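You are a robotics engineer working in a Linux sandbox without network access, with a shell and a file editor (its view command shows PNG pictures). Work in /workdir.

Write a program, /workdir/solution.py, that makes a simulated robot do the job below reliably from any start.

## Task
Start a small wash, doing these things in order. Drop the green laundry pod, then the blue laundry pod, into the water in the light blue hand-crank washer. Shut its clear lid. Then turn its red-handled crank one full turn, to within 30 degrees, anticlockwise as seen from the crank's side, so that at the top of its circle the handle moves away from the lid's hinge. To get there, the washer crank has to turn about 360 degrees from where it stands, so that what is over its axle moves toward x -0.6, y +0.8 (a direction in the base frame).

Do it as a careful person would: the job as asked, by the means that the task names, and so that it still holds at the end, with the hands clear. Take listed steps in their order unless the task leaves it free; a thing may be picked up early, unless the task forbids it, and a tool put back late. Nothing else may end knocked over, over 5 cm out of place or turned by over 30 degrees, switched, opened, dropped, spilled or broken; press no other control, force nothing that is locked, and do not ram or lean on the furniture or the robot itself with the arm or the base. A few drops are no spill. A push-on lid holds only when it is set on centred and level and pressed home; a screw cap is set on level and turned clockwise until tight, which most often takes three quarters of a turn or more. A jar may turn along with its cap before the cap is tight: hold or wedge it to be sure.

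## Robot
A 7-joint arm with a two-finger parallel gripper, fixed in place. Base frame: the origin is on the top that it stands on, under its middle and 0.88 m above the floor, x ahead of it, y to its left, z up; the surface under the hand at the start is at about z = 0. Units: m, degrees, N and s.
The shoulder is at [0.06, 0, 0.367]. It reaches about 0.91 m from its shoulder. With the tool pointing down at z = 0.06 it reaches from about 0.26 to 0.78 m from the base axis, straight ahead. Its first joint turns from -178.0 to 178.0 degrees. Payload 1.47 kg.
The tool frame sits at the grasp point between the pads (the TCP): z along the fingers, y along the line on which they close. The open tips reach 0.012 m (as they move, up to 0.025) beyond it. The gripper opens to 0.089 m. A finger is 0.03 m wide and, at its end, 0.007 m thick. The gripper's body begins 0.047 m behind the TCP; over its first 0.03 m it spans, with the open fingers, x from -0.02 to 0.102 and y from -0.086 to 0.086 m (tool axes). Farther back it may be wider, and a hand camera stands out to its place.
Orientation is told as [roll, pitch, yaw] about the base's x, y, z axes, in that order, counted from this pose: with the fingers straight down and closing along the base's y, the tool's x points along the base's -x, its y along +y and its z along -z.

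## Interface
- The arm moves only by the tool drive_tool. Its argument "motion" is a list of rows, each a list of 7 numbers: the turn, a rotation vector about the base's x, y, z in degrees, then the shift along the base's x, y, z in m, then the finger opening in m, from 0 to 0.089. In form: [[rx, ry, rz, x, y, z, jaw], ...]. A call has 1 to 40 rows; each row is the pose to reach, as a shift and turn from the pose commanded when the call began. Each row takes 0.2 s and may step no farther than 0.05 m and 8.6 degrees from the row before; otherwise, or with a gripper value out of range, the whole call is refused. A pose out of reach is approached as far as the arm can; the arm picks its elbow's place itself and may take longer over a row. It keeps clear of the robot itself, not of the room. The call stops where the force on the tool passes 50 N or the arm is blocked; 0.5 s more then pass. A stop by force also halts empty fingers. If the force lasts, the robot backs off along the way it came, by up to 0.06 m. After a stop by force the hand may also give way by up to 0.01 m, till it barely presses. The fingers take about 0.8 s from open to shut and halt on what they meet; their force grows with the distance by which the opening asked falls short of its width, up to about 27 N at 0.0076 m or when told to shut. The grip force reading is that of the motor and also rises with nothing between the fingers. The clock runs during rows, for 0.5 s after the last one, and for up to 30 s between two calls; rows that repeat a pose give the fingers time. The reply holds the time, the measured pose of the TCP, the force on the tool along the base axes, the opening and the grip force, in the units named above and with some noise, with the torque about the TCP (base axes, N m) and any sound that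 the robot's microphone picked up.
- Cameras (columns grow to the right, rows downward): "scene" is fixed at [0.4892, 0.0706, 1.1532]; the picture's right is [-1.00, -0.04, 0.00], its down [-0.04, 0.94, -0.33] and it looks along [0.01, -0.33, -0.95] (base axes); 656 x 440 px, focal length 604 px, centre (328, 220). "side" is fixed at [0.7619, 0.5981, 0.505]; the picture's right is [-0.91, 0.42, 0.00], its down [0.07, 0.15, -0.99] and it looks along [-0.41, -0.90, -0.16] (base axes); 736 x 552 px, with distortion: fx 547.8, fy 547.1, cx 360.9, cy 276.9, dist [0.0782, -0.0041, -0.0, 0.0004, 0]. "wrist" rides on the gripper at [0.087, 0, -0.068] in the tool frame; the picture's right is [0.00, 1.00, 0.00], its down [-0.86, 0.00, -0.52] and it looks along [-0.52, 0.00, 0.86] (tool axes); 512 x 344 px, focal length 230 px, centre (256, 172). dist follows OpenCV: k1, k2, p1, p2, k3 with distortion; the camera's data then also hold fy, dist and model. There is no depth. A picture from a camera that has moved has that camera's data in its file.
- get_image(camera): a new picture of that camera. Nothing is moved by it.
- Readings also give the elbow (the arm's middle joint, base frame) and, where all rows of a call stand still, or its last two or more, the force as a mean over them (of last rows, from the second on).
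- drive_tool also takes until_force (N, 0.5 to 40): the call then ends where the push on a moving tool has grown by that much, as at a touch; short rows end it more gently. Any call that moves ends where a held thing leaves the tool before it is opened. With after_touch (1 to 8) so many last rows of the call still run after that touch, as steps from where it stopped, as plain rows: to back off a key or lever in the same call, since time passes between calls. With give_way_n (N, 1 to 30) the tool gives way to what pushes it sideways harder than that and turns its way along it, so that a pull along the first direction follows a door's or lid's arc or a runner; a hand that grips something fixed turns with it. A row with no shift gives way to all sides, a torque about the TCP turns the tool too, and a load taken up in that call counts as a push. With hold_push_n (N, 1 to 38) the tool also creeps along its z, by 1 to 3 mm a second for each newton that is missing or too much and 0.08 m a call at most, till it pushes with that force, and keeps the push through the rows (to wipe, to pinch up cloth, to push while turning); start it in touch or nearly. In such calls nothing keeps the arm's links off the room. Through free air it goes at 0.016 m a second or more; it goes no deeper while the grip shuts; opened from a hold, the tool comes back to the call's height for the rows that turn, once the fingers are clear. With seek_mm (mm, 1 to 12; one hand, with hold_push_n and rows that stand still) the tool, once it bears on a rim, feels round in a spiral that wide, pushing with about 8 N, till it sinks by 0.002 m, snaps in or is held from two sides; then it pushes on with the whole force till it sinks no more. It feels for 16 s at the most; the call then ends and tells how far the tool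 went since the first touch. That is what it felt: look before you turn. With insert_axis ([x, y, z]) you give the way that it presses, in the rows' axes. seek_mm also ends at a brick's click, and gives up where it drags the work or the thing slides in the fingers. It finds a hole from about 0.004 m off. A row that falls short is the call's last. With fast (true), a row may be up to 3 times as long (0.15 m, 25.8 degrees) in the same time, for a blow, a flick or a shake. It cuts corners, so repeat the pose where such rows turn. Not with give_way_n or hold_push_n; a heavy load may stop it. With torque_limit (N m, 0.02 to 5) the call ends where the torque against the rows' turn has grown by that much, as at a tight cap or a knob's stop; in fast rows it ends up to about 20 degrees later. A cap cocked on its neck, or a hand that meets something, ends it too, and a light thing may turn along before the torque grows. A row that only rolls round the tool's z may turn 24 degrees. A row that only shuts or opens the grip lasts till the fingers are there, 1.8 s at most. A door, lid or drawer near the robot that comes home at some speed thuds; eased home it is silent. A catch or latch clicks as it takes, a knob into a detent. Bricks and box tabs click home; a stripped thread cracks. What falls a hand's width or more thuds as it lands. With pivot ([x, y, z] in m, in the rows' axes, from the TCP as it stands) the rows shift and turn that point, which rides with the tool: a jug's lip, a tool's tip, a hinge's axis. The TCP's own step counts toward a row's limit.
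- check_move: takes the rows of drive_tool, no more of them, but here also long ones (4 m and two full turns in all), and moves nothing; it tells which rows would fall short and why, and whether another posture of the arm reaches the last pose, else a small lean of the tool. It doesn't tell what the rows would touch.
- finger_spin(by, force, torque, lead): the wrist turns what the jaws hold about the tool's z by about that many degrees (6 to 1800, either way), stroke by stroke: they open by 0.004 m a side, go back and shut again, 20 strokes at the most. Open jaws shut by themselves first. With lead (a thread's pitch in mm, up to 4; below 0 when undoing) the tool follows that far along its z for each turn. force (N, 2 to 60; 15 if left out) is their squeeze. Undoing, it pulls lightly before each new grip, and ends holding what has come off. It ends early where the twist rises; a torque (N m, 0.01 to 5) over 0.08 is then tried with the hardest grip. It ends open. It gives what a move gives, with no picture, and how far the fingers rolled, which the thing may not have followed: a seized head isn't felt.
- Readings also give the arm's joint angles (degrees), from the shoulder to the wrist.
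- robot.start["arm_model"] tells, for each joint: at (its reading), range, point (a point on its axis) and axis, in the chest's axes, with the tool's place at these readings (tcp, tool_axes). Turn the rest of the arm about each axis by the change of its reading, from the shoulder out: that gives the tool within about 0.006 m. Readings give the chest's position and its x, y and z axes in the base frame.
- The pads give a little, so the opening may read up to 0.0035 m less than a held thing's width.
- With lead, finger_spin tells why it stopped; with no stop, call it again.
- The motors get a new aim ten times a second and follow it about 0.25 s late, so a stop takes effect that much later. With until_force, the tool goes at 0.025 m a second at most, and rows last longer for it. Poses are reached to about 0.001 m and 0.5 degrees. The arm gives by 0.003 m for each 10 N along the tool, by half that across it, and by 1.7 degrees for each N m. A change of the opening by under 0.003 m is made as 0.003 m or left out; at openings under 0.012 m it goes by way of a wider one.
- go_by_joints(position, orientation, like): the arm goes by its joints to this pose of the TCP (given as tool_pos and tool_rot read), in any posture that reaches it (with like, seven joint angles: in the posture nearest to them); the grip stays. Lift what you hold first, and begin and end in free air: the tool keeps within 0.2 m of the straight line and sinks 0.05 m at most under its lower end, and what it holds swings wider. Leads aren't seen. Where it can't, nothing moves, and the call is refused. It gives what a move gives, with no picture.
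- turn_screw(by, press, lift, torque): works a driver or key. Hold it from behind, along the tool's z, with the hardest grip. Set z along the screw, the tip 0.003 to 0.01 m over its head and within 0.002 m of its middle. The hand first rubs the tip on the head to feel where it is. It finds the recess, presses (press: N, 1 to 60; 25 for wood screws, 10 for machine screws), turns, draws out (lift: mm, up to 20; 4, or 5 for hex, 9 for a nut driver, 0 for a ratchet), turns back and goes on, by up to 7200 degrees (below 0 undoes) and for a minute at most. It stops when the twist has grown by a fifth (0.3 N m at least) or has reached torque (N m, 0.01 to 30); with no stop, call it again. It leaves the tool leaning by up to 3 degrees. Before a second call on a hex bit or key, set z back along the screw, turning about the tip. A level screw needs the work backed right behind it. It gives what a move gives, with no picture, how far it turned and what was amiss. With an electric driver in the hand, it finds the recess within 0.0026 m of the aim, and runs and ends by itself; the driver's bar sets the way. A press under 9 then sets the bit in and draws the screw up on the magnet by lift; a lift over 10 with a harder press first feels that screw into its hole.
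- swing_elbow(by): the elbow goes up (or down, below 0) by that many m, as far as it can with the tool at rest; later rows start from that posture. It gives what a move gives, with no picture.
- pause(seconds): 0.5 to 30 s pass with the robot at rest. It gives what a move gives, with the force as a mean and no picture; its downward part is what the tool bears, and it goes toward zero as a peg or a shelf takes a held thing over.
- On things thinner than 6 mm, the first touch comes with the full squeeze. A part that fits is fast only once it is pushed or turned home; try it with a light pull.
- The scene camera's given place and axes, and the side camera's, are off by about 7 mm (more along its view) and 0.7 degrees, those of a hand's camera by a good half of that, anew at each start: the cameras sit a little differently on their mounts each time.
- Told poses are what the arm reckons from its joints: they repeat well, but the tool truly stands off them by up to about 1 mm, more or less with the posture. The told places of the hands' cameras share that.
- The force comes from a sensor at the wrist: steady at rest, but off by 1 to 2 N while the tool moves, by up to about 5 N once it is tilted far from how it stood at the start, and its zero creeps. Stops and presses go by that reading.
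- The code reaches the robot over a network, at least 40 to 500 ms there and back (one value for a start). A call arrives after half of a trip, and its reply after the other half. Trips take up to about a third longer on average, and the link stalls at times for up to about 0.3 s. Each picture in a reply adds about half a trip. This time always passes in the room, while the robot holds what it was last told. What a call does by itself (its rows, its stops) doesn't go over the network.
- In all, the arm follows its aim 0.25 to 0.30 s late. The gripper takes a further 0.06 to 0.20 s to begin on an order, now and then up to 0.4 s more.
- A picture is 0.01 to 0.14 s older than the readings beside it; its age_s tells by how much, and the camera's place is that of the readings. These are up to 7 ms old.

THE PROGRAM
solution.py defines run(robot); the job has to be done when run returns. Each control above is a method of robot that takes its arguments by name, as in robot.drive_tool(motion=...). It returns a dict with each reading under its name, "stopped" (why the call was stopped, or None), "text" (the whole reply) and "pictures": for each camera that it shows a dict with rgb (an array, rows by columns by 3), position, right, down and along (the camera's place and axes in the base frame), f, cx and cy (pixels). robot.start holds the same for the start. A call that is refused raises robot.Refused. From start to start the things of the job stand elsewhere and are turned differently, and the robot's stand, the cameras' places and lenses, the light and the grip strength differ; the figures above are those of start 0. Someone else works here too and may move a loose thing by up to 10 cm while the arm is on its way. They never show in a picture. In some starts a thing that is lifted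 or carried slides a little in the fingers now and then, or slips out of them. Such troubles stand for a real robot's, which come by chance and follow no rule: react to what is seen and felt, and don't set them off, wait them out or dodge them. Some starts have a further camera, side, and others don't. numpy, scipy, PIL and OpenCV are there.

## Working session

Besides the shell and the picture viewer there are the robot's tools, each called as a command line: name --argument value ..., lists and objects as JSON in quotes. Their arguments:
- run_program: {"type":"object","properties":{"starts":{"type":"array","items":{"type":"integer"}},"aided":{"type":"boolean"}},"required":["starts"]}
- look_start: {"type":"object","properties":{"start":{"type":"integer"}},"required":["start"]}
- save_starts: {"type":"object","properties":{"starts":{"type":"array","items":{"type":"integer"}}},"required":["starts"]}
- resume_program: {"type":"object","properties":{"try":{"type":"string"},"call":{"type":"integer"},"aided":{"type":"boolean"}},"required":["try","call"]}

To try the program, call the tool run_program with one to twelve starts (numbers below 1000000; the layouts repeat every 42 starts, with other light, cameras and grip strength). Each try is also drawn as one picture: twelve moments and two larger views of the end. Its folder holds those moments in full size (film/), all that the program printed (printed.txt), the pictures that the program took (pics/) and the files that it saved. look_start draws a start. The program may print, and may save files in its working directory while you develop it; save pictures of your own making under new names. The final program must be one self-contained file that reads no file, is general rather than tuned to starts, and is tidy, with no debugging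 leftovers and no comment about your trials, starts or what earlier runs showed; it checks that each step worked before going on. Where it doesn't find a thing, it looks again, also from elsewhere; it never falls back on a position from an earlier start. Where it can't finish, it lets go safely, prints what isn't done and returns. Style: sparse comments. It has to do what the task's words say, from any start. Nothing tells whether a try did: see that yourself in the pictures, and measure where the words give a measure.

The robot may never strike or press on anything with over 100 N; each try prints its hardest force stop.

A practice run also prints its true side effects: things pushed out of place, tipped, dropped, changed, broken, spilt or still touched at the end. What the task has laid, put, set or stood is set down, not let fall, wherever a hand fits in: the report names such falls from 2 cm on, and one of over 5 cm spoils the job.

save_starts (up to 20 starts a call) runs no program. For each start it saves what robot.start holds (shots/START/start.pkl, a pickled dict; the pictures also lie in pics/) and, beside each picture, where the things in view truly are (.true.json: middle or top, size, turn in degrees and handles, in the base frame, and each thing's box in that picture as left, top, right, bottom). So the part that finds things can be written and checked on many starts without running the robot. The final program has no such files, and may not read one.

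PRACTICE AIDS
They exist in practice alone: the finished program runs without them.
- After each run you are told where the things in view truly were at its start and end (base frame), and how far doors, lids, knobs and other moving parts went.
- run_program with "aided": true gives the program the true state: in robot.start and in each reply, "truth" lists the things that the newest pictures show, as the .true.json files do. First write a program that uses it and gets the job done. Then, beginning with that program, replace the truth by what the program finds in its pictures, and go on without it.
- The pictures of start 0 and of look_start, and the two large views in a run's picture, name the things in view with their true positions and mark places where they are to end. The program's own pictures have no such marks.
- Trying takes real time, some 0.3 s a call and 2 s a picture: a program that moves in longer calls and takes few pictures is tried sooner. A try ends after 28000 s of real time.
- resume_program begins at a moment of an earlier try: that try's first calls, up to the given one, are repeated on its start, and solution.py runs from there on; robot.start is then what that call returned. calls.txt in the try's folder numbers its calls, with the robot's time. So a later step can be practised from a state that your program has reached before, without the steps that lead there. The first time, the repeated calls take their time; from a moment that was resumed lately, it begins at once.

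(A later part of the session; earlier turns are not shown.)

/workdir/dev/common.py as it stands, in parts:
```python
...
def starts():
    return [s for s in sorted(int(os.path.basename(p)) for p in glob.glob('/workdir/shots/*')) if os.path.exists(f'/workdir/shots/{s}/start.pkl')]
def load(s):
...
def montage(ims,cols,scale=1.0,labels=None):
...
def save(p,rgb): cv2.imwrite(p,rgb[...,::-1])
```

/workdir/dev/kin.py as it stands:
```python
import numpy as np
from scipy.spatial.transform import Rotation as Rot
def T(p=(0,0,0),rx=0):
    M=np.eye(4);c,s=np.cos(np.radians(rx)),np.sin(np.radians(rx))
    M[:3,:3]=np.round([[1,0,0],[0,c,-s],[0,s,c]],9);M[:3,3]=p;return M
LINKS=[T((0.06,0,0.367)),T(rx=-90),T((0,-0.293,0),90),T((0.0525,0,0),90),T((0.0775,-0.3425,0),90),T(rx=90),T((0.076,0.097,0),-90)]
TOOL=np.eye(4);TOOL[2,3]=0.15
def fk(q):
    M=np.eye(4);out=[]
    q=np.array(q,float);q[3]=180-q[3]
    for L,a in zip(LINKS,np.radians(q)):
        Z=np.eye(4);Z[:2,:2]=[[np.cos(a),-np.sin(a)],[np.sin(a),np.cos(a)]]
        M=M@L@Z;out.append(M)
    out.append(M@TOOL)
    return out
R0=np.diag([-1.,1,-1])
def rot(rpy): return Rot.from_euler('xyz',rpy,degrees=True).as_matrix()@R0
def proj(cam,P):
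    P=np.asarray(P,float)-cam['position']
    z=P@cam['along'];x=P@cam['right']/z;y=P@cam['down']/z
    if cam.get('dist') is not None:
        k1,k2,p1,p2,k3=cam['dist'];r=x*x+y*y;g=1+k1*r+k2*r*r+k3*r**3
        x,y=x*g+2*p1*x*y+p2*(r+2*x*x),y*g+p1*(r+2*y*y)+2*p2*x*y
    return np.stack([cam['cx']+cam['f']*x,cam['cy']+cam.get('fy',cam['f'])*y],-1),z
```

run_program --starts '[29]' --aided true

```text
start 29: the program ran to its end; ended at 148 s after 144 calls; force stops 0; side effects: none; picture: runs/004_start29/film.png
truly, at the start (base frame, m): laundry pod middle [0.277, 0.078, 0.009], turned -139.0 degrees; hand-crank washer middle [0.694, -0.032, 0.109], turned -167.0 degrees; laundry pod middle [0.5, 0.091, 0.009], turned 120.0 degrees; hand-crank washer lid middle [0.713, -0.11, 0.333], turned to 74.7 degrees (shut 0.0, open 100.0); washer crank middle [0.535, -0.057, 0.201], turned to -0.0 degrees (shut 0.0, open 360.0)
truly, at the end (base frame, m): laundry pod middle [0.277, 0.078, 0.009], turned -139.0 degrees; hand-crank washer middle [0.694, -0.032, 0.109], turned -167.0 degrees; laundry pod middle [0.5, 0.091, 0.009], turned 120.0 degrees; hand-crank washer lid middle [0.713, -0.11, 0.333], turned to 74.7 degrees (shut 0.0, open 100.0); washer crank middle [0.535, -0.057, 0.201], turned to -0.0 degrees (shut 0.0, open 360.0)
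truly, parts that move: hand-crank washer lid turns from 0 (shut) to 100 (open) degrees: 74.7 at the start, 74.7 to 74.7 on the way, 74.7 at the end; washer crank turns from 0 (shut) to 360 (open) degrees: -0 at the start, -0 to -0 on the way, -0 at the end
   2.6  0.1 -1.3 -2.1  0.4] []
7.9 None [-3.1  0.4  2.8  0.   0.1  0.4  0.1] []
11.0 None [ 1.4  0.1 -1.2 -0.2 -0.2 -0.1  0.1] []
13.6 None [-2.3 -0.2  2.5  0.1 -0.2 -0.4  0.1] []
16.5 None [-5.8  0.2  5.7 -0.1  0.   0.2  0.3] []
19.2 None [-25.9   0.6  25.5  -0.1   0.    0.6   0.6] []
22.4 None [-3.1  0.4  2.6  0.   0.4  0.6 -0.1] []
25.0 None [-1.2  0.   1.4 -0.1 -0.4 -0.3 -0.1] []
27.9 None [-0.3  0.4 -0.2 -0.4  0.6  0.4 -0.2] []
30.6 None [ 0.5 -3.3  4.3 -0.1 -4.7 -2.3 -2. ] []
33.9 None [  9.1 -25.8  13.   -3.  -18.9 -18.2 -14.8] []
36.7 None [ 29.4 -25.2   9.4  -0.6 -32.8 -29.5  -3.3] []
40.2 None [ 1.5 -2.1  5.  -0.6 -5.8 -2.3  0.5] []
43.8 None [  0.3  -3.   14.2  -1.4 -14.6  -3.4  -0.6] []
46.5 None [  0.8  -1.    9.6   0.3 -10.   -1.1  -1.2] []
49.4 None [  3.2  -2.4  19.7   1.2 -22.6  -2.8  -3.3] []
52.6 None [-0.4 -1.6  3.7  0.1 -3.5 -1.4 -0.7] []
57.6 None [-0.5 -0.2  1.6 -0.4 -1.3 -0.4  0. ] []
60.6 None [-3.  -1.1  7.8 -0.4 -5.3 -1.2 -2. ] []
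64.2 None [-0.6 -0.8  3.1 -0.2 -3.1 -1.   0.3] []
67.0 None [-1.3 -1.9  5.2 -0.2 -3.5 -1.8 -1.3] []
70.5 None [-0.4  0.2  0.7 -0.4 -0.7  0.2  0.4] []
73.3 None [  3.1 -11.4  17.1  20.9 -19.8 -10.5   1.3] []
75.7 None [-0.3 -1.2  3.2  1.4 -2.8 -1.1  0.4] []
78.7 None [-1.2  0.2  1.1 -1.6  0.   0.8 -0.6] []
refused it found no way there; nothing moved
refused it found no way there; nothing moved
82.8 None [ 0.8 -0.1 -1.6  0.1  1.2 -0.4  0.5] []
85.5 None [ 0.3 -0.2 -0.6  0.5  0.2 -0.3  0. ] []
89.6 None [ 1.7 -0.1 -3.7  0.4  2.3 -1.2  0. ] []
93.0 None [-2.7 -1.7  8.3  2.5 -6.5 -0.5  1.7] []
96.8 None [-1.9  0.4  4.7 -0.3 -3.  -0.9  0.7] []
99.6 None [ -1.7  -0.7  12.6  -0.4 -11.4  -1.9  -0.2] []
102.9 None [ 1.3  0.1 -4.9  0.4  4.   0.9 -0.5] []
105.5 None [  2.9  -1.5 -12.2   2.8   8.6   1.4  -2.4] []
109.2 None [-0.2 -0.4  0.7  0.5 -0.8 -0.3 -0.2] []
112.0 None [ 0.1 -0.4 -0.2  0.7  0.3 -0.2 -0.4] []
115.0 None [-1.6  0.3  3.6 -1.3 -2.4 -0.8 -0.1] []
118.3 None [-1.   0.1  1.3 -0.1 -0.9 -0.1  0.4] []
121.7 None [ 2.3 -7.6 11.8 12.8 -7.1 -4.7 -7. ] []
124.2 None [-0.9 -0.4  3.7 -0.1 -2.9 -1.2  0. ] []
127.5 None [ 0.8 -3.5  7.4 -1.  -7.1 -2.7 -1.6] []
130.6 None [ 0.9 -1.1  3.1  1.  -3.9 -1.4 -0.4] []
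refused it found no way there; nothing moved
134.0 None [  1.8  -2.2   8.3   0.2 -10.   -2.1  -2.1] []
136.9 None [ 0.3 -4.9  6.1 -0.2 -6.5 -4.6 -1.2] []
140.4 None [-5.6 -0.4  6.  -0.3 -0.7 -0.4 -0.1] []
143.4 None [-0.7  0.5  0.3  0.1  0.5  0.3 -0.2] []
146.9 None [-0.3 -3.3  6.3 -0.4 -7.1 -3.1 -1.2] []
```

```bash
cd /workdir; ls runs/004_start29 | head; head -30 runs/004_start29/printed.txt; head -8 runs/004_start29/calls.txt | cut -c1-300; ls runs/004_start29/pics | wc -l; ls
```

```text
calls.txt
carve.pkl
film
film.png
pics
printed.txt
solution.py
2.6 None [-2.6 -4.6  4.   0.2 -1.9 -4.2  0.8] []
t: 2.6
tool_pos: [0.1864, 0.361, 0.4089]
tool_rot: [118.4, 83.3, 83.3]
wrist_force: [0.9, 0.1, -0.2]
ft_torque: [0.0, 0.0, 0.05]
opening: 0.0888
grip_force: 0.0
joint angles: [106.5, 13.0, -79.4, 135.0, 78.5, 119.9, -148.8]
elbow: [0.0879, 0.0869, 0.65]
chest position: [0.0, 0.0, 0.367]
chest axes: [[1.0, 0.0, 0.0], [0.0, 1.0, 0.0], [0.0, 0.0, 1.0]]
dict_keys(['stopped', 'text', 'taken', 'truth', 'pictures']) taken
5.1 None [-1.5 -2.   2.6  0.1 -1.3 -2.1  0.4] []
7.9 None [-3.1  0.4  2.8  0.   0.1  0.4  0.1] []
11.0 None [ 1.4  0.1 -1.2 -0.2 -0.2 -0.1  0.1] []
13.6 None [-2.3 -0.2  2.5  0.1 -0.2 -0.4  0.1] []
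16.5 None [-5.8  0.2  5.7 -0.1  0.   0.2  0.3] []
19.2 None [-25.9   0.6  25.5  -0.1   0.    0.6   0.6] []
22.4 None [-3.1  0.4  2.6  0.   0.4  0.6 -0.1] []
25.0 None [-1.2  0.   1.4 -0.1 -0.4 -0.3 -0.1] []
27.9 None [-0.3  0.4 -0.2 -0.4  0.6  0.4 -0.2] []
30.6 None [ 0.5 -3.3  4.3 -0.1 -4.7 -2.3 -2. ] []
33.9 None [  9.1 -25.8  13.   -3.  -18.9 -18.2 -14.8] []
36.7 None [ 29.4 -25.2   9.4  -0.6 -32.8 -29.5  -3.3] []
40.2 None [ 1.5 -2.1  5.  -0.6 -5.8 -2.3  0.5] []
43.8 None [  0.3  -3.   14.2  -1.4 -14.6  -3.4  -0.6] []
46.5 None [  0.8  -1.    9.6   0.3 -10.   -1.1  -1.2] []
49.4 None [  3.2  -2.4  19.7   1.2 -22.6  -2.8  -3.3] []
52.6 None [-0.4 -1.6  3.7  0.1 -3.5 -1.4 -0.7] []
1 2.6 s go_by_joints
2 2.9 s get_image
3 3.4 s get_image
4 5.1 s go_by_joints
5 5.4 s get_image
6 5.9 s get_image
7 7.9 s go_by_joints
8 8.2 s get_image
194
dev
pics
runs
shots
solution.py
start0
```

```bash
cd /workdir/dev; cat > carve.py <<'E'
from common import *
from kin import *
from scipy.optimize import minimize
from scipy import ndimage as ni
D=pickle.load(open('../runs/004_start29/carve.pkl','rb'))
masks={}
for c in (1,2):
    I=np.array([cv2.GaussianBlur(d[c]['rgb'],(0,0),0.7) for d in D]).astype(np.float32)
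    bg=np.median(I,0)
    ms=[]
    for im in I:
        g=np.median(im.sum(2)/(bg.sum(2)+1));im=im/g
        l=np.log((im+8)/(bg+8));lum=l.mean(2);ch=np.abs(l-lum[...,None]).max(2)
        if c==1: fg=(lum>0.13)|(ch>0.05)|(lum<-0.9)|((bg.min(2)>170))
        else: fg=(lum>0.045)|(ch>0.035)|(lum<-0.06)
        fg=cv2.morphologyEx(fg.astype(np.uint8),cv2.MORPH_CLOSE,np.ones((7,7)))
        fg=cv2.morphologyEx(fg,cv2.MORPH_OPEN,np.ones((3,3)))
        ms.append(fg)
    masks[c]=ms
    save(f'bg{c}.png',bg.astype(np.uint8))
pickle.dump(masks,open('masks.pkl','wb'))
ims=[]
for k in (3,12,30):
    for c in (1,2):
        im=D[k][c]['rgb'].copy();im[masks[c][k]==0]=im[masks[c][k]==0]*[0.3,0.3,0.8];ims.append(im)
save('a.png',montage(ims,2,0.7))
E
python3 carve.py
```

```text
(no output)
```

View /workdir/dev/a.png

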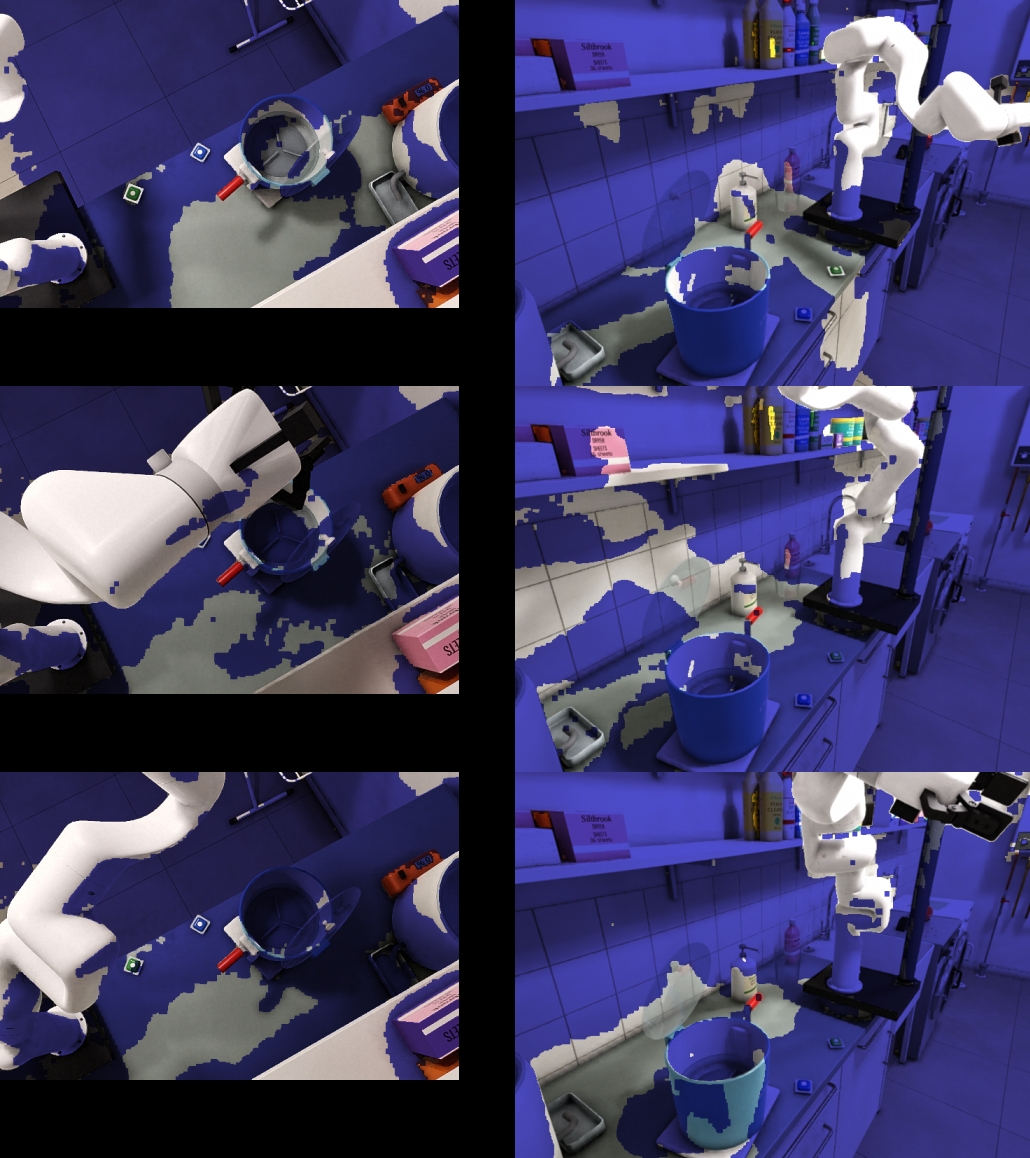

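```bash
cd /workdir/dev; cat > carve2.py <<'E'
from common import *
from kin import *
D=pickle.load(open('../runs/004_start29/carve.pkl','rb'))
masks=pickle.load(open('masks.pkl','rb'))
box={1:((-.1,.1),(-.27,.1),(-.1,.16)),2:((-.1,.14),(-.14,.1),(-.16,.1)),3:((-.1,.16),(-.26,.1),(-.1,.16)),4:((-.1,.1),(-.1,.14),(-.22,.1)),5:((-.1,.16),(-.1,.14),(-.1,.1)),7:((-.1,.14),(-.1,.1),(-.2,.04))}
h=0.004;out={};ims=[]
F=[fk(d[0]) for d in D]
for l,b in box.items():
    ax=[np.arange(a,c,h) for a,c in b];G=np.stack(np.meshgrid(*ax,indexing='ij'),-1);P=G.reshape(-1,3)
    n=np.zeros(len(P));bad=np.zeros(len(P))
    for k,d in enumerate(D):
        W=P@F[k][l][:3,:3].T+F[k][l][:3,3]
        for c in (1,2):
            uv,z=proj(d[c],W);m=masks[c][k];u=np.round(uv).astype(int)
            i=(z>0.1)&(u[:,0]>=0)&(u[:,1]>=0)&(u[:,0]<m.shape[1])&(u[:,1]<m.shape[0])
            n[i]+=1;bad[i]+=m[u[i,1],u[i,0]]==0
    V=(bad/np.maximum(n,1)).reshape(G.shape[:3]);out[l]=(ax,V)
    for a in range(3):
        o=[i for i in range(3) if i!=a]
        im=np.clip(1-V.min(a)/0.5,0,1)
        im=cv2.applyColorMap((im*255).astype(np.uint8),cv2.COLORMAP_JET)[...,::-1]
        im=np.ascontiguousarray(cv2.resize(im,None,fx=3,fy=3,interpolation=cv2.INTER_NEAREST))
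        for v in np.arange(-.3,.3,.05):
            y=int((v-ax[o[0]][0])/h*3);x=int((v-ax[o[1]][0])/h*3);col=(255,255,255) if abs(v)<1e-6 else (0,0,0)
            cv2.line(im,(0,y),(999,y),col,1);cv2.line(im,(x,0),(x,999),col,1)
        ims.append((im,f'L{l} v:{"xyz"[o[0]]} h:{"xyz"[o[1]]}'))
save('a.png',montage([i for i,_ in ims],6,1,[l for _,l in ims]))
E
python3 carve2.py
```

```text
(no output)
```

View /workdir/dev/a.png

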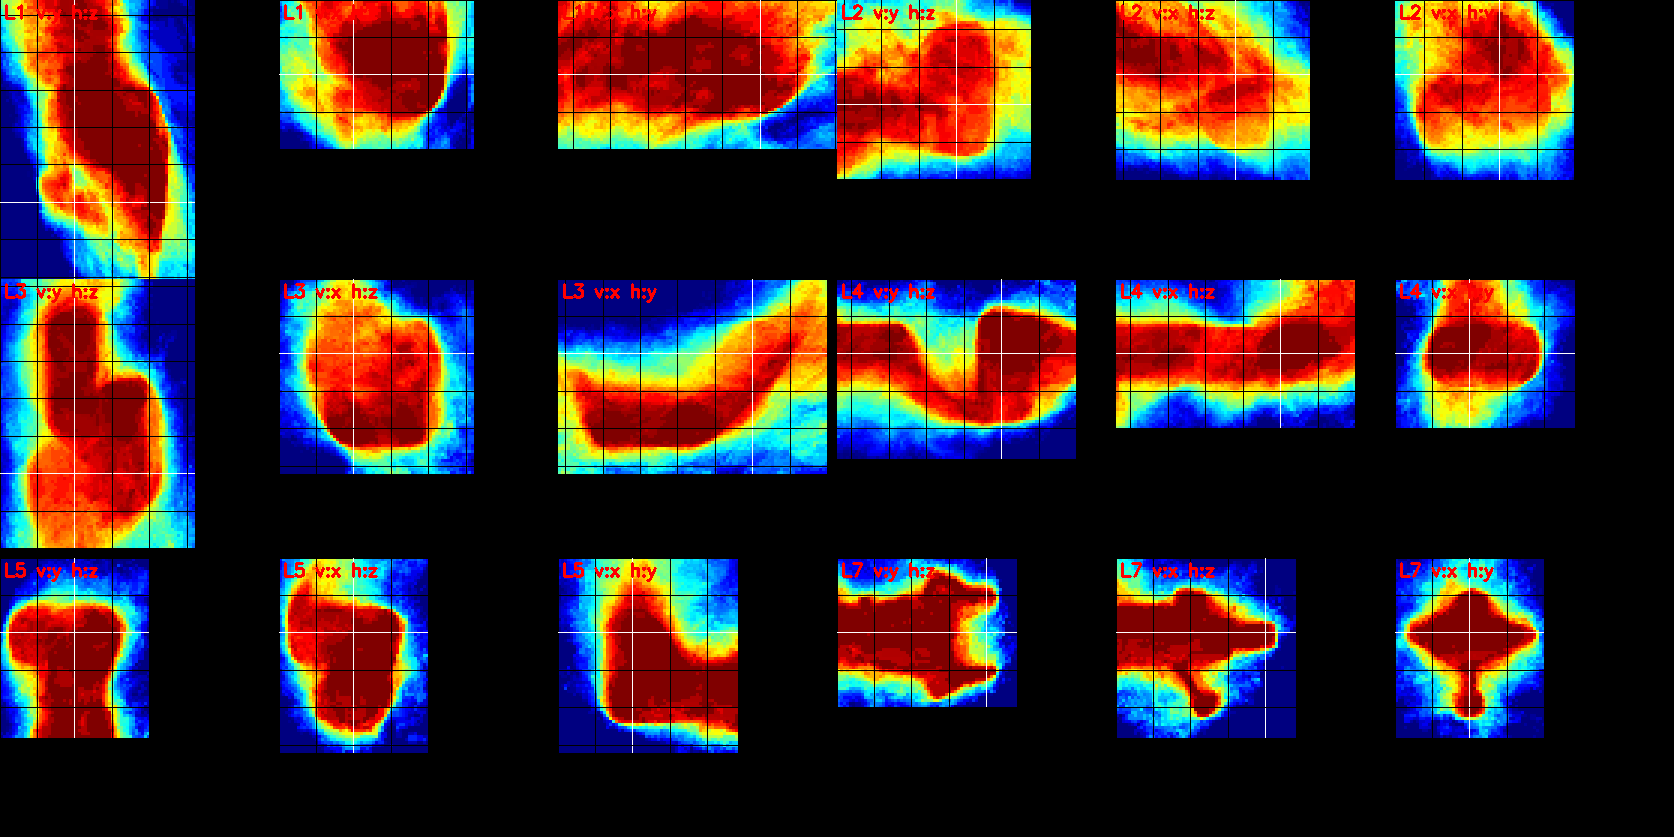

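```bash
cd /workdir/dev
cat kin.py > ../solution.py; cat >> ../solution.py <<'E'
import pickle
def run(robot):
    log=[]
    def note(tag,r,arg=None):
        print(tag,r['t'],r['stopped'],r['joint angles'],r['tool_pos'],list(r.get('pictures',[])));log.append((tag,arg,r['t'],r['joint angles'],r['tool_pos'],r['tool_rot']))
    for q in ([50,0,-30,85,0,95,-150],[80,20,-60,110,30,70,-60],[10,30,50,100,-40,60,40],[30,-10,20,90,20,40,100]):
        M=fk(q)[-1];print('goal',q,M[:3,3])
        rpy=Rot.from_matrix(M[:3,:3]@R0).as_euler('xyz',degrees=True)
        note('go',robot.go_by_joints(position=M[:3,3].tolist(),orientation=rpy.tolist(),like=q),q)
        note('go',robot.go_by_joints(position=M[:3,3].tolist(),orientation=rpy.tolist(),like=q),q)
        note('pause',robot.pause(seconds=3))
        still=[0,0,0,0,0,0,0.089]
        note('still1',robot.drive_tool(motion=[still]))
        note('still10',robot.drive_tool(motion=[still]*10))
        note('still40',robot.drive_tool(motion=[still]*40))
        for k in range(2):
            rows=[[0,0,0,0.05*np.sin(a),0,0.05*np.cos(a)-0.05,0.089] for a in np.linspace(0,2*np.pi,41)[1:]]
            note('circle',robot.drive_tool(motion=rows),rows)
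        rows=[[0,0,0,0,0.01*i,0,0.089] for i in range(1,11)]
        print(robot.check_move(motion=rows)['text'][:300])
        note('line',robot.drive_tool(motion=rows),rows)
        r=robot.swing_elbow(by=-0.02);note('swing',r)
        note('still10',robot.drive_tool(motion=[still]*10))
    print(r['text'])
    print(robot.check_move(motion=[[0,0,0,0.7,0,0,0.089]]))
    pickle.dump(log,open('log.pkl','wb'))
E
python3 -c "
from kin import *
for q in ([50,0,-30,85,0,95,-150],[80,20,-60,110,30,70,-60],[10,30,50,100,-40,60,40],[30,-10,20,90,20,40,100]): print([f[:3,3].round(2) for f in fk(q)[3:]])"
```

```text
[array([0.11, 0.02, 0.66]), array([0.42, 0.13, 0.77]), array([0.42, 0.13, 0.77]), array([0.5 , 0.16, 0.67]), array([0.5 , 0.16, 0.52])]
[array([0.13, 0.12, 0.63]), array([0.45, 0.21, 0.53]), array([0.45, 0.21, 0.53]), array([0.51, 0.23, 0.43]), array([0.48, 0.25, 0.28])]
[array([0.23, 0.07, 0.6 ]), array([0.38, 0.37, 0.51]), array([0.38, 0.37, 0.51]), array([0.42, 0.44, 0.41]), array([0.45, 0.44, 0.27])]
[array([0.05, 0.01, 0.66]), array([0.25, 0.27, 0.8 ]), array([0.25, 0.27, 0.8 ]), array([0.33, 0.36, 0.81]), array([0.39, 0.48, 0.74])]
```

run_program --starts '[29]' --aided true

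```text
start 29: the program ran to its end; ended at 183 s after 49 calls; force stops 0; side effects: none; picture: runs/005_start29/film.png
truly, at the start (base frame, m): laundry pod middle [0.277, 0.078, 0.009], turned -139.0 degrees; hand-crank washer middle [0.694, -0.032, 0.109], turned -167.0 degrees; laundry pod middle [0.5, 0.091, 0.009], turned 120.0 degrees; hand-crank washer lid middle [0.713, -0.11, 0.333], turned to 74.7 degrees (shut 0.0, open 100.0); washer crank middle [0.535, -0.057, 0.201], turned to -0.0 degrees (shut 0.0, open 360.0)
truly, at the end (base frame, m): laundry pod middle [0.277, 0.078, 0.009], turned -139.0 degrees; hand-crank washer middle [0.694, -0.032, 0.109], turned -167.0 degrees; laundry pod middle [0.5, 0.091, 0.009], turned 120.0 degrees; hand-crank washer lid middle [0.713, -0.11, 0.333], turned to 74.7 degrees (shut 0.0, open 100.0); washer crank middle [0.535, -0.057, 0.201], turned to -0.0 degrees (shut 0.0, open 360.0)
truly, parts that move: hand-crank washer lid turns from 0 (shut) to 100 (open) degrees: 74.7 at the start, 74.7 to 74.7 on the way, 74.7 at the end; washer crank turns from 0 (shut) to 360 (open) degrees: -0 at the start, -0 to -0 on the way, -0 at the end
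.7, 98.9] [0.3918, 0.478, 0.74] []
go 140.8 None [24.7, -10.2, 24.5, 89.6, 21.7, 40.8, 98.9] [0.3913, 0.4782, 0.74] []
pause 144.6 None [24.7, -10.2, 24.5, 89.6, 21.7, 40.8, 98.9] [0.3914, 0.4782, 0.74] []
still1 145.6 None [24.7, -10.2, 24.5, 89.6, 21.7, 40.8, 98.9] [0.3914, 0.4783, 0.74] []
still10 148.5 None [24.7, -10.2, 24.5, 89.6, 21.7, 40.8, 98.9] [0.3913, 0.4783, 0.74] []
still40 157.3 None [24.7, -10.2, 24.5, 89.6, 21.7, 40.8, 98.9] [0.3914, 0.4782, 0.74] []
circle 166.1 None [25.5, -10.4, 23.8, 90.0, 21.8, 40.1, 98.8] [0.3913, 0.4787, 0.7402] []
circle 174.9 None [21.8, -10.5, 26.9, 89.7, 23.0, 40.5, 98.1] [0.3918, 0.4792, 0.7406] []
every row is in reach
line 178.1 None [29.1, 9.6, 35.6, 70.8, -6.8, 40.1, 119.9] [0.3913, 0.5785, 0.7402] []
swing 179.8 None [1.8, 22.5, 79.8, 68.9, -37.5, 45.7, 134.6] [0.3909, 0.5786, 0.7412] []
still10 182.6 None [1.8, 22.5, 79.6, 68.9, -37.4, 45.7, 134.6] [0.3912, 0.5788, 0.7404] []
t: 179.8
tool_pos: [0.3909, 0.5786, 0.7412]
tool_rot: [-58.1, -24.9, 137.7]
wrist_force: [0.6, -0.4, -0.2]
ft_torque: [0.06, 0.06, 0.1]
opening: 0.0888
grip_force: 0.1
joint angles: [1.8, 22.5, 79.8, 68.9, -37.5, 45.7, 134.6]
elbow: [0.179, 0.0551, 0.6341]
chest position: [0.0, 0.0, 0.367]
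chest axes: [[1.0, 0.0, 0.0], [0.0, 1.0, 0.0], [0.0, 0.0, 1.0]]
{'stopped': None, 'text': 'would fall short: row 1 (row 1: the arm is stretched; short by 0.573 m and 0.0 degrees; no clear posture reaches the last pose from here)', 'would fall short': 'row 1 (row 1: the arm is stretched; short by 0.573 m and 0.0 degrees; no clear posture reaches the last pose from here)', 'truth': [{'name': 'laundry pod', 'centre': [0.277, 0.078, 0.009], 'size': [0.04, 0.04, 0.017], 'yaw': -139.0, 'tilt': 0, 'foot_top_z': [0.0, 0.017]}, {'name': 'hand-crank washer', 'centre': [0.694, -0.032, 0.109], 'size': [0.255, 0.237, 0.218], 'yaw': -167.0, 'tilt': 0, 'foot_top_z': [0.0, 0.218]}, {'name': 'laundry pod', 'centre': [0.5, 0.091, 0.009], 'size': [0.04, 0.04, 0.017], 'yaw': 120.0, 'tilt': 0, 'foot_top_z': [0.0, 0.017]}, {'name': 'hand-crank washer lid', 'centre': [0.713, -0.11, 0.333], 'handles': [[0.715, -0.117, 0.387]], 'moves': 'turns', 'axis': [0.98, 0.22, 0.0], 'pivot': [0.72, -0.139, 0.216], 'now': 74.7, 'shut_open': [0.0, 100.0]}, {'name': 'washer crank', 'centre': [0.535, -0.057, 0.201], 'handles': [[0.513, -0.062, 0.225]], 'moves': 'turns', 'axis': [-0.98, -0.22, 0.0], 'pivot': [0.562, -0.051, 0.15], 'now': -0.0, 'shut_open': [0.0, 360.0]}], 'pictures': {}}
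```

```bash
cd /workdir; cat $(ls -d runs/* | tail -1)/printed.txt | head -42
```

```text
goal [50, 0, -30, 85, 0, 95, -150] [0.49502329 0.15833553 0.52005593]
go 2.1 None [50.0, -0.1, -29.9, 85.1, 0.0, 94.9, -149.8] [0.4947, 0.1584, 0.52] []
go 3.2 None [50.0, -0.1, -29.9, 85.1, 0.0, 95.0, -149.8] [0.4947, 0.1583, 0.5201] []
pause 7.0 None [50.0, -0.1, -29.9, 85.1, 0.0, 95.0, -149.8] [0.4947, 0.1583, 0.5201] []
still1 8.0 None [50.0, -0.1, -29.9, 85.1, 0.0, 95.0, -149.8] [0.4947, 0.1583, 0.5201] []
still10 10.9 None [50.0, -0.1, -29.9, 85.1, 0.0, 95.0, -149.8] [0.4947, 0.1584, 0.5201] []
still40 19.7 None [50.0, -0.1, -29.9, 85.1, 0.0, 95.0, -149.8] [0.4947, 0.1583, 0.5201] []
circle 28.5 None [46.9, 0.0, -26.8, 84.9, 0.0, 95.1, -149.8] [0.4946, 0.1585, 0.5207] []
circle 37.3 None [44.0, -0.1, -24.0, 85.0, 0.0, 95.0, -149.8] [0.4946, 0.1584, 0.5205] []
every row is in reach
line 41.2 None [46.8, 9.9, -19.0, 73.4, 3.3, 97.3, -141.3] [0.4951, 0.2582, 0.5203] []
swing 43.1 None [86.9, 24.0, -78.1, 72.4, 24.0, 101.3, -155.0] [0.495, 0.2587, 0.5201] []
still10 46.0 None [86.7, 24.0, -77.9, 72.4, 23.9, 101.3, -154.9] [0.4951, 0.2585, 0.52] []
goal [80, 20, -60, 110, 30, 70, -60] [0.47988167 0.2527291  0.27927987]
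go 48.8 None [78.3, 19.1, -57.9, 110.1, 29.1, 69.5, -59.4] [0.4799, 0.2529, 0.2791] []
go 49.8 None [78.4, 19.1, -58.0, 110.2, 29.1, 69.5, -59.4] [0.4798, 0.2525, 0.2792] []
pause 53.6 None [78.4, 19.1, -58.0, 110.2, 29.1, 69.5, -59.4] [0.4798, 0.2525, 0.2792] []
still1 54.6 None [78.4, 19.1, -58.0, 110.2, 29.1, 69.5, -59.4] [0.4798, 0.2525, 0.2792] []
still10 57.4 None [78.4, 19.1, -58.0, 110.2, 29.1, 69.5, -59.4] [0.4798, 0.2525, 0.2792] []
still40 66.3 None [78.4, 19.1, -58.0, 110.2, 29.1, 69.5, -59.4] [0.4798, 0.2525, 0.2792] []
circle 75.1 None [78.8, 19.5, -58.6, 109.9, 29.5, 69.8, -59.7] [0.4804, 0.2524, 0.2793] []
circle 83.9 None [80.6, 20.5, -60.8, 109.9, 30.7, 70.3, -60.5] [0.4799, 0.253, 0.2787] []
every row is in reach
line 87.0 None [78.4, 30.2, -53.4, 96.9, 37.2, 74.1, -53.3] [0.4797, 0.3523, 0.2796] []
swing 88.3 None [86.2, 38.4, -66.8, 95.8, 46.9, 80.0, -58.8] [0.4795, 0.3533, 0.2793] []
still10 91.2 None [86.1, 38.4, -66.7, 95.8, 46.9, 80.0, -58.8] [0.4799, 0.3528, 0.2793] []
goal [10, 30, 50, 100, -40, 60, 40] [0.45265352 0.43593356 0.26662579]
go 94.5 None [9.8, 30.3, 50.4, 100.0, -40.5, 60.1, 40.2] [0.4527, 0.4364, 0.2664] []
go 95.6 None [9.9, 30.3, 50.3, 99.9, -40.4, 60.2, 40.1] [0.453, 0.4364, 0.2664] []
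pause 99.3 None [9.9, 30.3, 50.3, 99.9, -40.4, 60.2, 40.1] [0.453, 0.4364, 0.2664] []
still1 100.4 None [9.9, 30.3, 50.3, 99.9, -40.4, 60.2, 40.1] [0.453, 0.4364, 0.2664] []
still10 103.2 None [9.9, 30.3, 50.3, 99.9, -40.4, 60.2, 40.1] [0.453, 0.4364, 0.2664] []
still40 112.1 None [9.9, 30.3, 50.3, 99.9, -40.4, 60.2, 40.1] [0.453, 0.4364, 0.2664] []
circle 120.9 None [10.7, 29.6, 49.0, 100.0, -39.4, 59.8, 39.5] [0.453, 0.4363, 0.2671] []
circle 129.7 None [9.4, 30.5, 50.8, 100.0, -40.7, 60.3, 40.3] [0.4525, 0.4357, 0.2659] []
every row is in reach
line 132.9 None [29.4, 45.7, 44.1, 73.7, -44.7, 71.4, 42.4] [0.4529, 0.5355, 0.2666] []
swing 134.2 None [22.9, 52.2, 58.5, 72.6, -56.6, 77.5, 46.5] [0.453, 0.5359, 0.2668] []
still10 137.1 None [23.0, 52.2, 58.4, 72.6, -56.5, 77.5, 46.4] [0.4527, 0.536, 0.2668] []
goal [30, -10, 20, 90, 20, 40, 100] [0.39140188 0.47866695 0.74007989]
go 139.8 None [24.7, -10.2, 24.4, 89.6, 21.8, 40.7, 98.9] [0.3918, 0.478, 0.74] []
go 140.8 None [24.7, -10.2, 24.5, 89.6, 21.7, 40.8, 98.9] [0.3913, 0.4782, 0.74] []
```

```bash
cd /workdir/dev; cat >> kin.py <<'E'
def jac(q):
    F=fk(q);p=F[-1][:3,3]
    J=np.array([np.r_[np.cross(f[:3,2],p-f[:3,3]),f[:3,2]] for f in F[:7]]).T
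    J[:,3]*=-1
    return J
E
cat > null.py <<'E'
from kin import *
import re,pickle
src=open('../runs/004_start29/solution.py').read();Q=np.array(eval(re.search(r'^Q=(.*)$',src,re.M).group(1)))
got=np.array([d[0] for d in pickle.load(open('../runs/004_start29/carve.pkl','rb'))])
k=0;A=[];b=[];rows=[]
for q in Q:
    if k<len(got) and np.linalg.norm(fk(q)[-1][:3,3]-fk(got[k])[-1][:3,3])<0.003:
        g=got[k];k+=1;n=np.linalg.svd(jac(q))[2][-1];d=(g-q)@n
        A.append(np.r_[n,-n@q]);b.append(d);rows.append((q,g))
    else: print('refused',q,fk(q)[-1][:3,3].round(2))
A=np.array(A);b=np.array(b)
from scipy.optimize import least_squares
r=least_squares(lambda x:A@x-b,np.zeros(8),loss='cauchy',f_scale=1)
print(r.x[:7]/r.x[7],r.x[7])
for (q,g),d,e in zip(rows,b,A@r.x):
    if abs(d-e)>2.5: print(q,(g-q).round(),'%.1f %.1f'%(d,e),fk(q)[-1][:3,3].round(2))
print(np.median(np.abs(r.fun)),np.median(np.abs(b)))
E
python3 null.py
```

```text
refused [ 60.7  47.9 -33.4  38.6 -91.4  88.5  34.2] [0.63 0.31 0.76]
refused [  57.2   37.1   -8.    52.1 -121.5   74.2   16. ] [0.62 0.44 0.78]
refused [ 25.7  51.3 -99.9  45.4 148.5 108.7 165.5] [0.69 0.19 0.74]
[ -18.69725149  109.35276646  -44.86119052 -265.16876363  -59.28970059
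   57.47045171  -32.72738257] 0.058877504200251965
[ 109.1   17.6  -83.4  134.8   80.4  124.1 -149.6] [-3. -5.  4.  0. -2. -4.  1.] 8.0 3.7 [0.19 0.36 0.41]
[  81.3   -8.7  -22.3  129.3   75.4   95.7 -150.8] [ 1.  0. -1. -0. -0. -0.  0.] 1.8 -2.9 [0.04 0.43 0.49]
[  67.7   -2.3  -40.4  137.6   97.    75.2 -165.5] [-6.  0.  6. -0.  0.  0.  0.] 8.1 3.4 [0.36 0.4  0.4 ]
[  85.7   -1.6  -57.6  132.7  140.1   98.8 -134.2] [-26.   1.  26.  -0.   0.   1.   1.] -36.3 -4.8 [0.44 0.38 0.62]
[  29.5   34.   -57.8   52.3   97.    77.9 -136. ] [-0.  0. -0. -0.  1.  0. -0.] 0.6 -5.5 [0.75 0.18 0.7 ]
[  63.7   49.3 -109.4   97.4  143.2   77.1  -11.3] [  9. -26.  13.  -3. -19. -18. -15.] -42.6 -5.7 [0.71 0.05 0.73]
[  60.4   54.3 -133.3   87.8  113.9   87.9  -27.5] [ 29. -25.   9.  -1. -33. -30.  -3.] -58.7 -5.5 [0.64 0.02 0.78]
[  42.1   58.7 -113.1   25.4  118.2  117.2  -24.7] [  0.  -3.  14.  -1. -15.  -3.  -1.] -20.9 -11.7 [0.61 0.38 0.53]
[  30.4   76.  -119.8   15.3  136.5   91.    16.8] [  1.  -1.  10.   0. -10.  -1.  -1.] 14.0 10.7 [0.74 0.39 0.37]
[  29.9   62.  -134.    19.8  146.9  118.8   69.3] [  3.  -2.  20.   1. -23.  -3.  -3.] 30.2 10.4 [0.65 0.33 0.52]
[ 33.7  47.5 -79.   50.4 113.5 124.4 134.5] [-0. -2.  4.  0. -4. -1. -1.] 5.6 9.9 [0.62 0.26 0.59]
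[ 26.8  53.2 -62.1  35.5 127.2  80.  -21.4] [-0. -0.  2. -0. -1. -0.  0.] -2.2 -8.6 [0.77 0.31 0.66]
[ 28.6  57.2 -38.5  12.9  27.   61.8  -7.1] [  3. -11.  17.  21. -20. -10.   1.] -26.2 -3.5 [0.8  0.3  0.58]
[ 13.7  38.  -48.2  30.9  27.1  74.6  -0.9] [-0. -1.  3.  1. -3. -1.  0.] 4.6 1.9 [ 0.76 -0.07  0.67]
[ 40.1  37.1  -6.7  49.3 -87.   85.3 -89.8] [ 2. -0. -4.  0.  2. -1.  0.] 4.8 1.6 [0.72 0.19 0.68]
[ 23.   29.6 -15.6  27.8 -25.7  75.7  -9.7] [-3. -2.  8.  2. -7. -0.  2.] 10.7 1.3 [0.71 0.06 0.77]
[ 15.1  33.9   2.7  37.7  63.1  93.  -47.2] [-2.  0.  5. -0. -3. -1.  1.] 6.0 1.9 [0.57 0.39 0.68]
[ 32.6  38.1 -45.2  16.2 103.1 111.8 -97.5] [ -2.  -1.  13.  -0. -11.  -2.  -0.] -17.2 -6.2 [0.43 0.43 0.76]
[ 27.9  51.8  -9.3  27.2  66.5 121.  -36. ] [ 1.  0. -5.  0.  4.  1. -0.] -6.5 2.8 [0.47 0.44 0.51]
[  8.9  50.1 -30.3  13.5  69.7  30.5  79.9] [ 2. -8. 12. 13. -7. -5. -7.] -12.6 -4.7 [0.83 0.1  0.82]
2.16803125674254 5.973866380960526
```

```bash
cd /workdir/dev; cat >> common.py <<'E'
def roompose(T):
    "room frame = base frame of start 0; returns (angle, offset) with base = R(angle) room + offset"
    ref={'dryer sheet box':([0.722,-0.305],-179),'floor cleaner bottle':([0.09,-0.309],172),'salt block':([0.864,-0.313],-177)}
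    for o in T['others']:
        if o['name'] in ref:
            p,y=ref[o['name']];d=(o['yaw']-y+180)%360-180;a=round(d/45)*45
            if abs(d-a)>1.5: continue
            c,s=np.cos(np.radians(a)),np.sin(np.radians(a))
            return a,np.array(o['centre'][:2])-np.array([[c,-s],[s,c]])@p
E
cat > ortho.py <<'E'
from common import *
from kin import *
def ortho(cam,z,xs,ys,pose=(0,np.zeros(2))):
    X,Y=np.meshgrid(xs,ys);a=np.radians(pose[0])
    P=np.stack([np.cos(a)*X-np.sin(a)*Y+pose[1][0],np.sin(a)*X+np.cos(a)*Y+pose[1][1],X*0+z],-1)
    uv,d=proj(cam,P);uv[d<0.05]=-9
    return cv2.remap(cam['rgb'],uv[...,0].astype(np.float32)-.5,uv[...,1].astype(np.float32)-.5,cv2.INTER_LINEAR)
def grid(im,xs,ys,step=0.1):
    im=im.copy()
    for v in np.arange(-2,2,step):
        x=int(round((v-xs[0])/(xs[1]-xs[0])));y=int(round((v-ys[0])/(ys[1]-ys[0])))
        cv2.line(im,(x,0),(x,9999),(255,255,0),1);cv2.line(im,(0,y),(9999,y),(255,255,0),1)
        cv2.putText(im,'%.1f'%v,(x+2,12),0,0.4,(255,0,0));cv2.putText(im,'%.1f'%v,(2,y-2),0,0.4,(255,0,0))
    return im
if __name__=='__main__':
    xs=np.arange(-0.5,1.45,0.00125);ys=np.arange(0.3,-0.6,-0.00125)
    L={0:[],0.59:[]}
    for s in starts():
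        d,T=load(s);p=roompose(T)
        if p is None: print(s,None,end='; ');continue
        a=np.radians(-p[0]);b=-np.array([[np.cos(a),-np.sin(a)],[np.sin(a),np.cos(a)]])@p[1]
        print(s,p[0],b.round(2),end='; ')
        for z in L: L[z].append(ortho(d['pictures']['scene'],z,xs,ys,p))
    out=[]
    for z in L:
        A=np.array(L[z]);M=np.zeros(A.shape[1:],np.uint8)
        for r in range(A.shape[1]):
            B=A[:,r].astype(np.float32);B[B.sum(2)==0]=np.nan
            M[r]=np.nan_to_num(np.nanmedian(B,0))
        out.append(grid(M,xs,ys))
    save('a.png',np.vstack(out))
E
python3 ortho.py 2>/dev/null
```

```text
0 0 [0. 0.]; 1 0 [0. 0.]; 2 0 [0. 0.]; 3 0 [0. 0.]; 4 0 [ 0.   -0.05]; 5 None; 7 0 [ 0.05 -0.05]; 9 0 [0.05 0.  ]; 10 None; 11 None; 12 0 [0.05 0.  ]; 13 -45 [0. 0.]; 14 0 [0. 0.]; 15 0 [0.05 0.  ]; 16 0 [0. 0.]; 17 None; 18 -45 [0.05 0.  ]; 19 0 [0. 0.]; 20 0 [0. 0.]; 21 90 [ 0.2 -0. ]; 22 None; 23 None; 24 0 [0. 0.]; 25 -45 [ 0.1 -0. ]; 26 None; 27 None; 29 None; 30 -45 [ 0. -0.]; 31 -45 [0. 0.]; 32 -45 [0. 0.]; 33 None; 34 0 [0. 0.]; 35 0 [0.1 0. ]; 36 0 [0. 0.]; 37 None; 38 0 [0. 0.]; 39 None; 40 0 [0. 0.]; 
```

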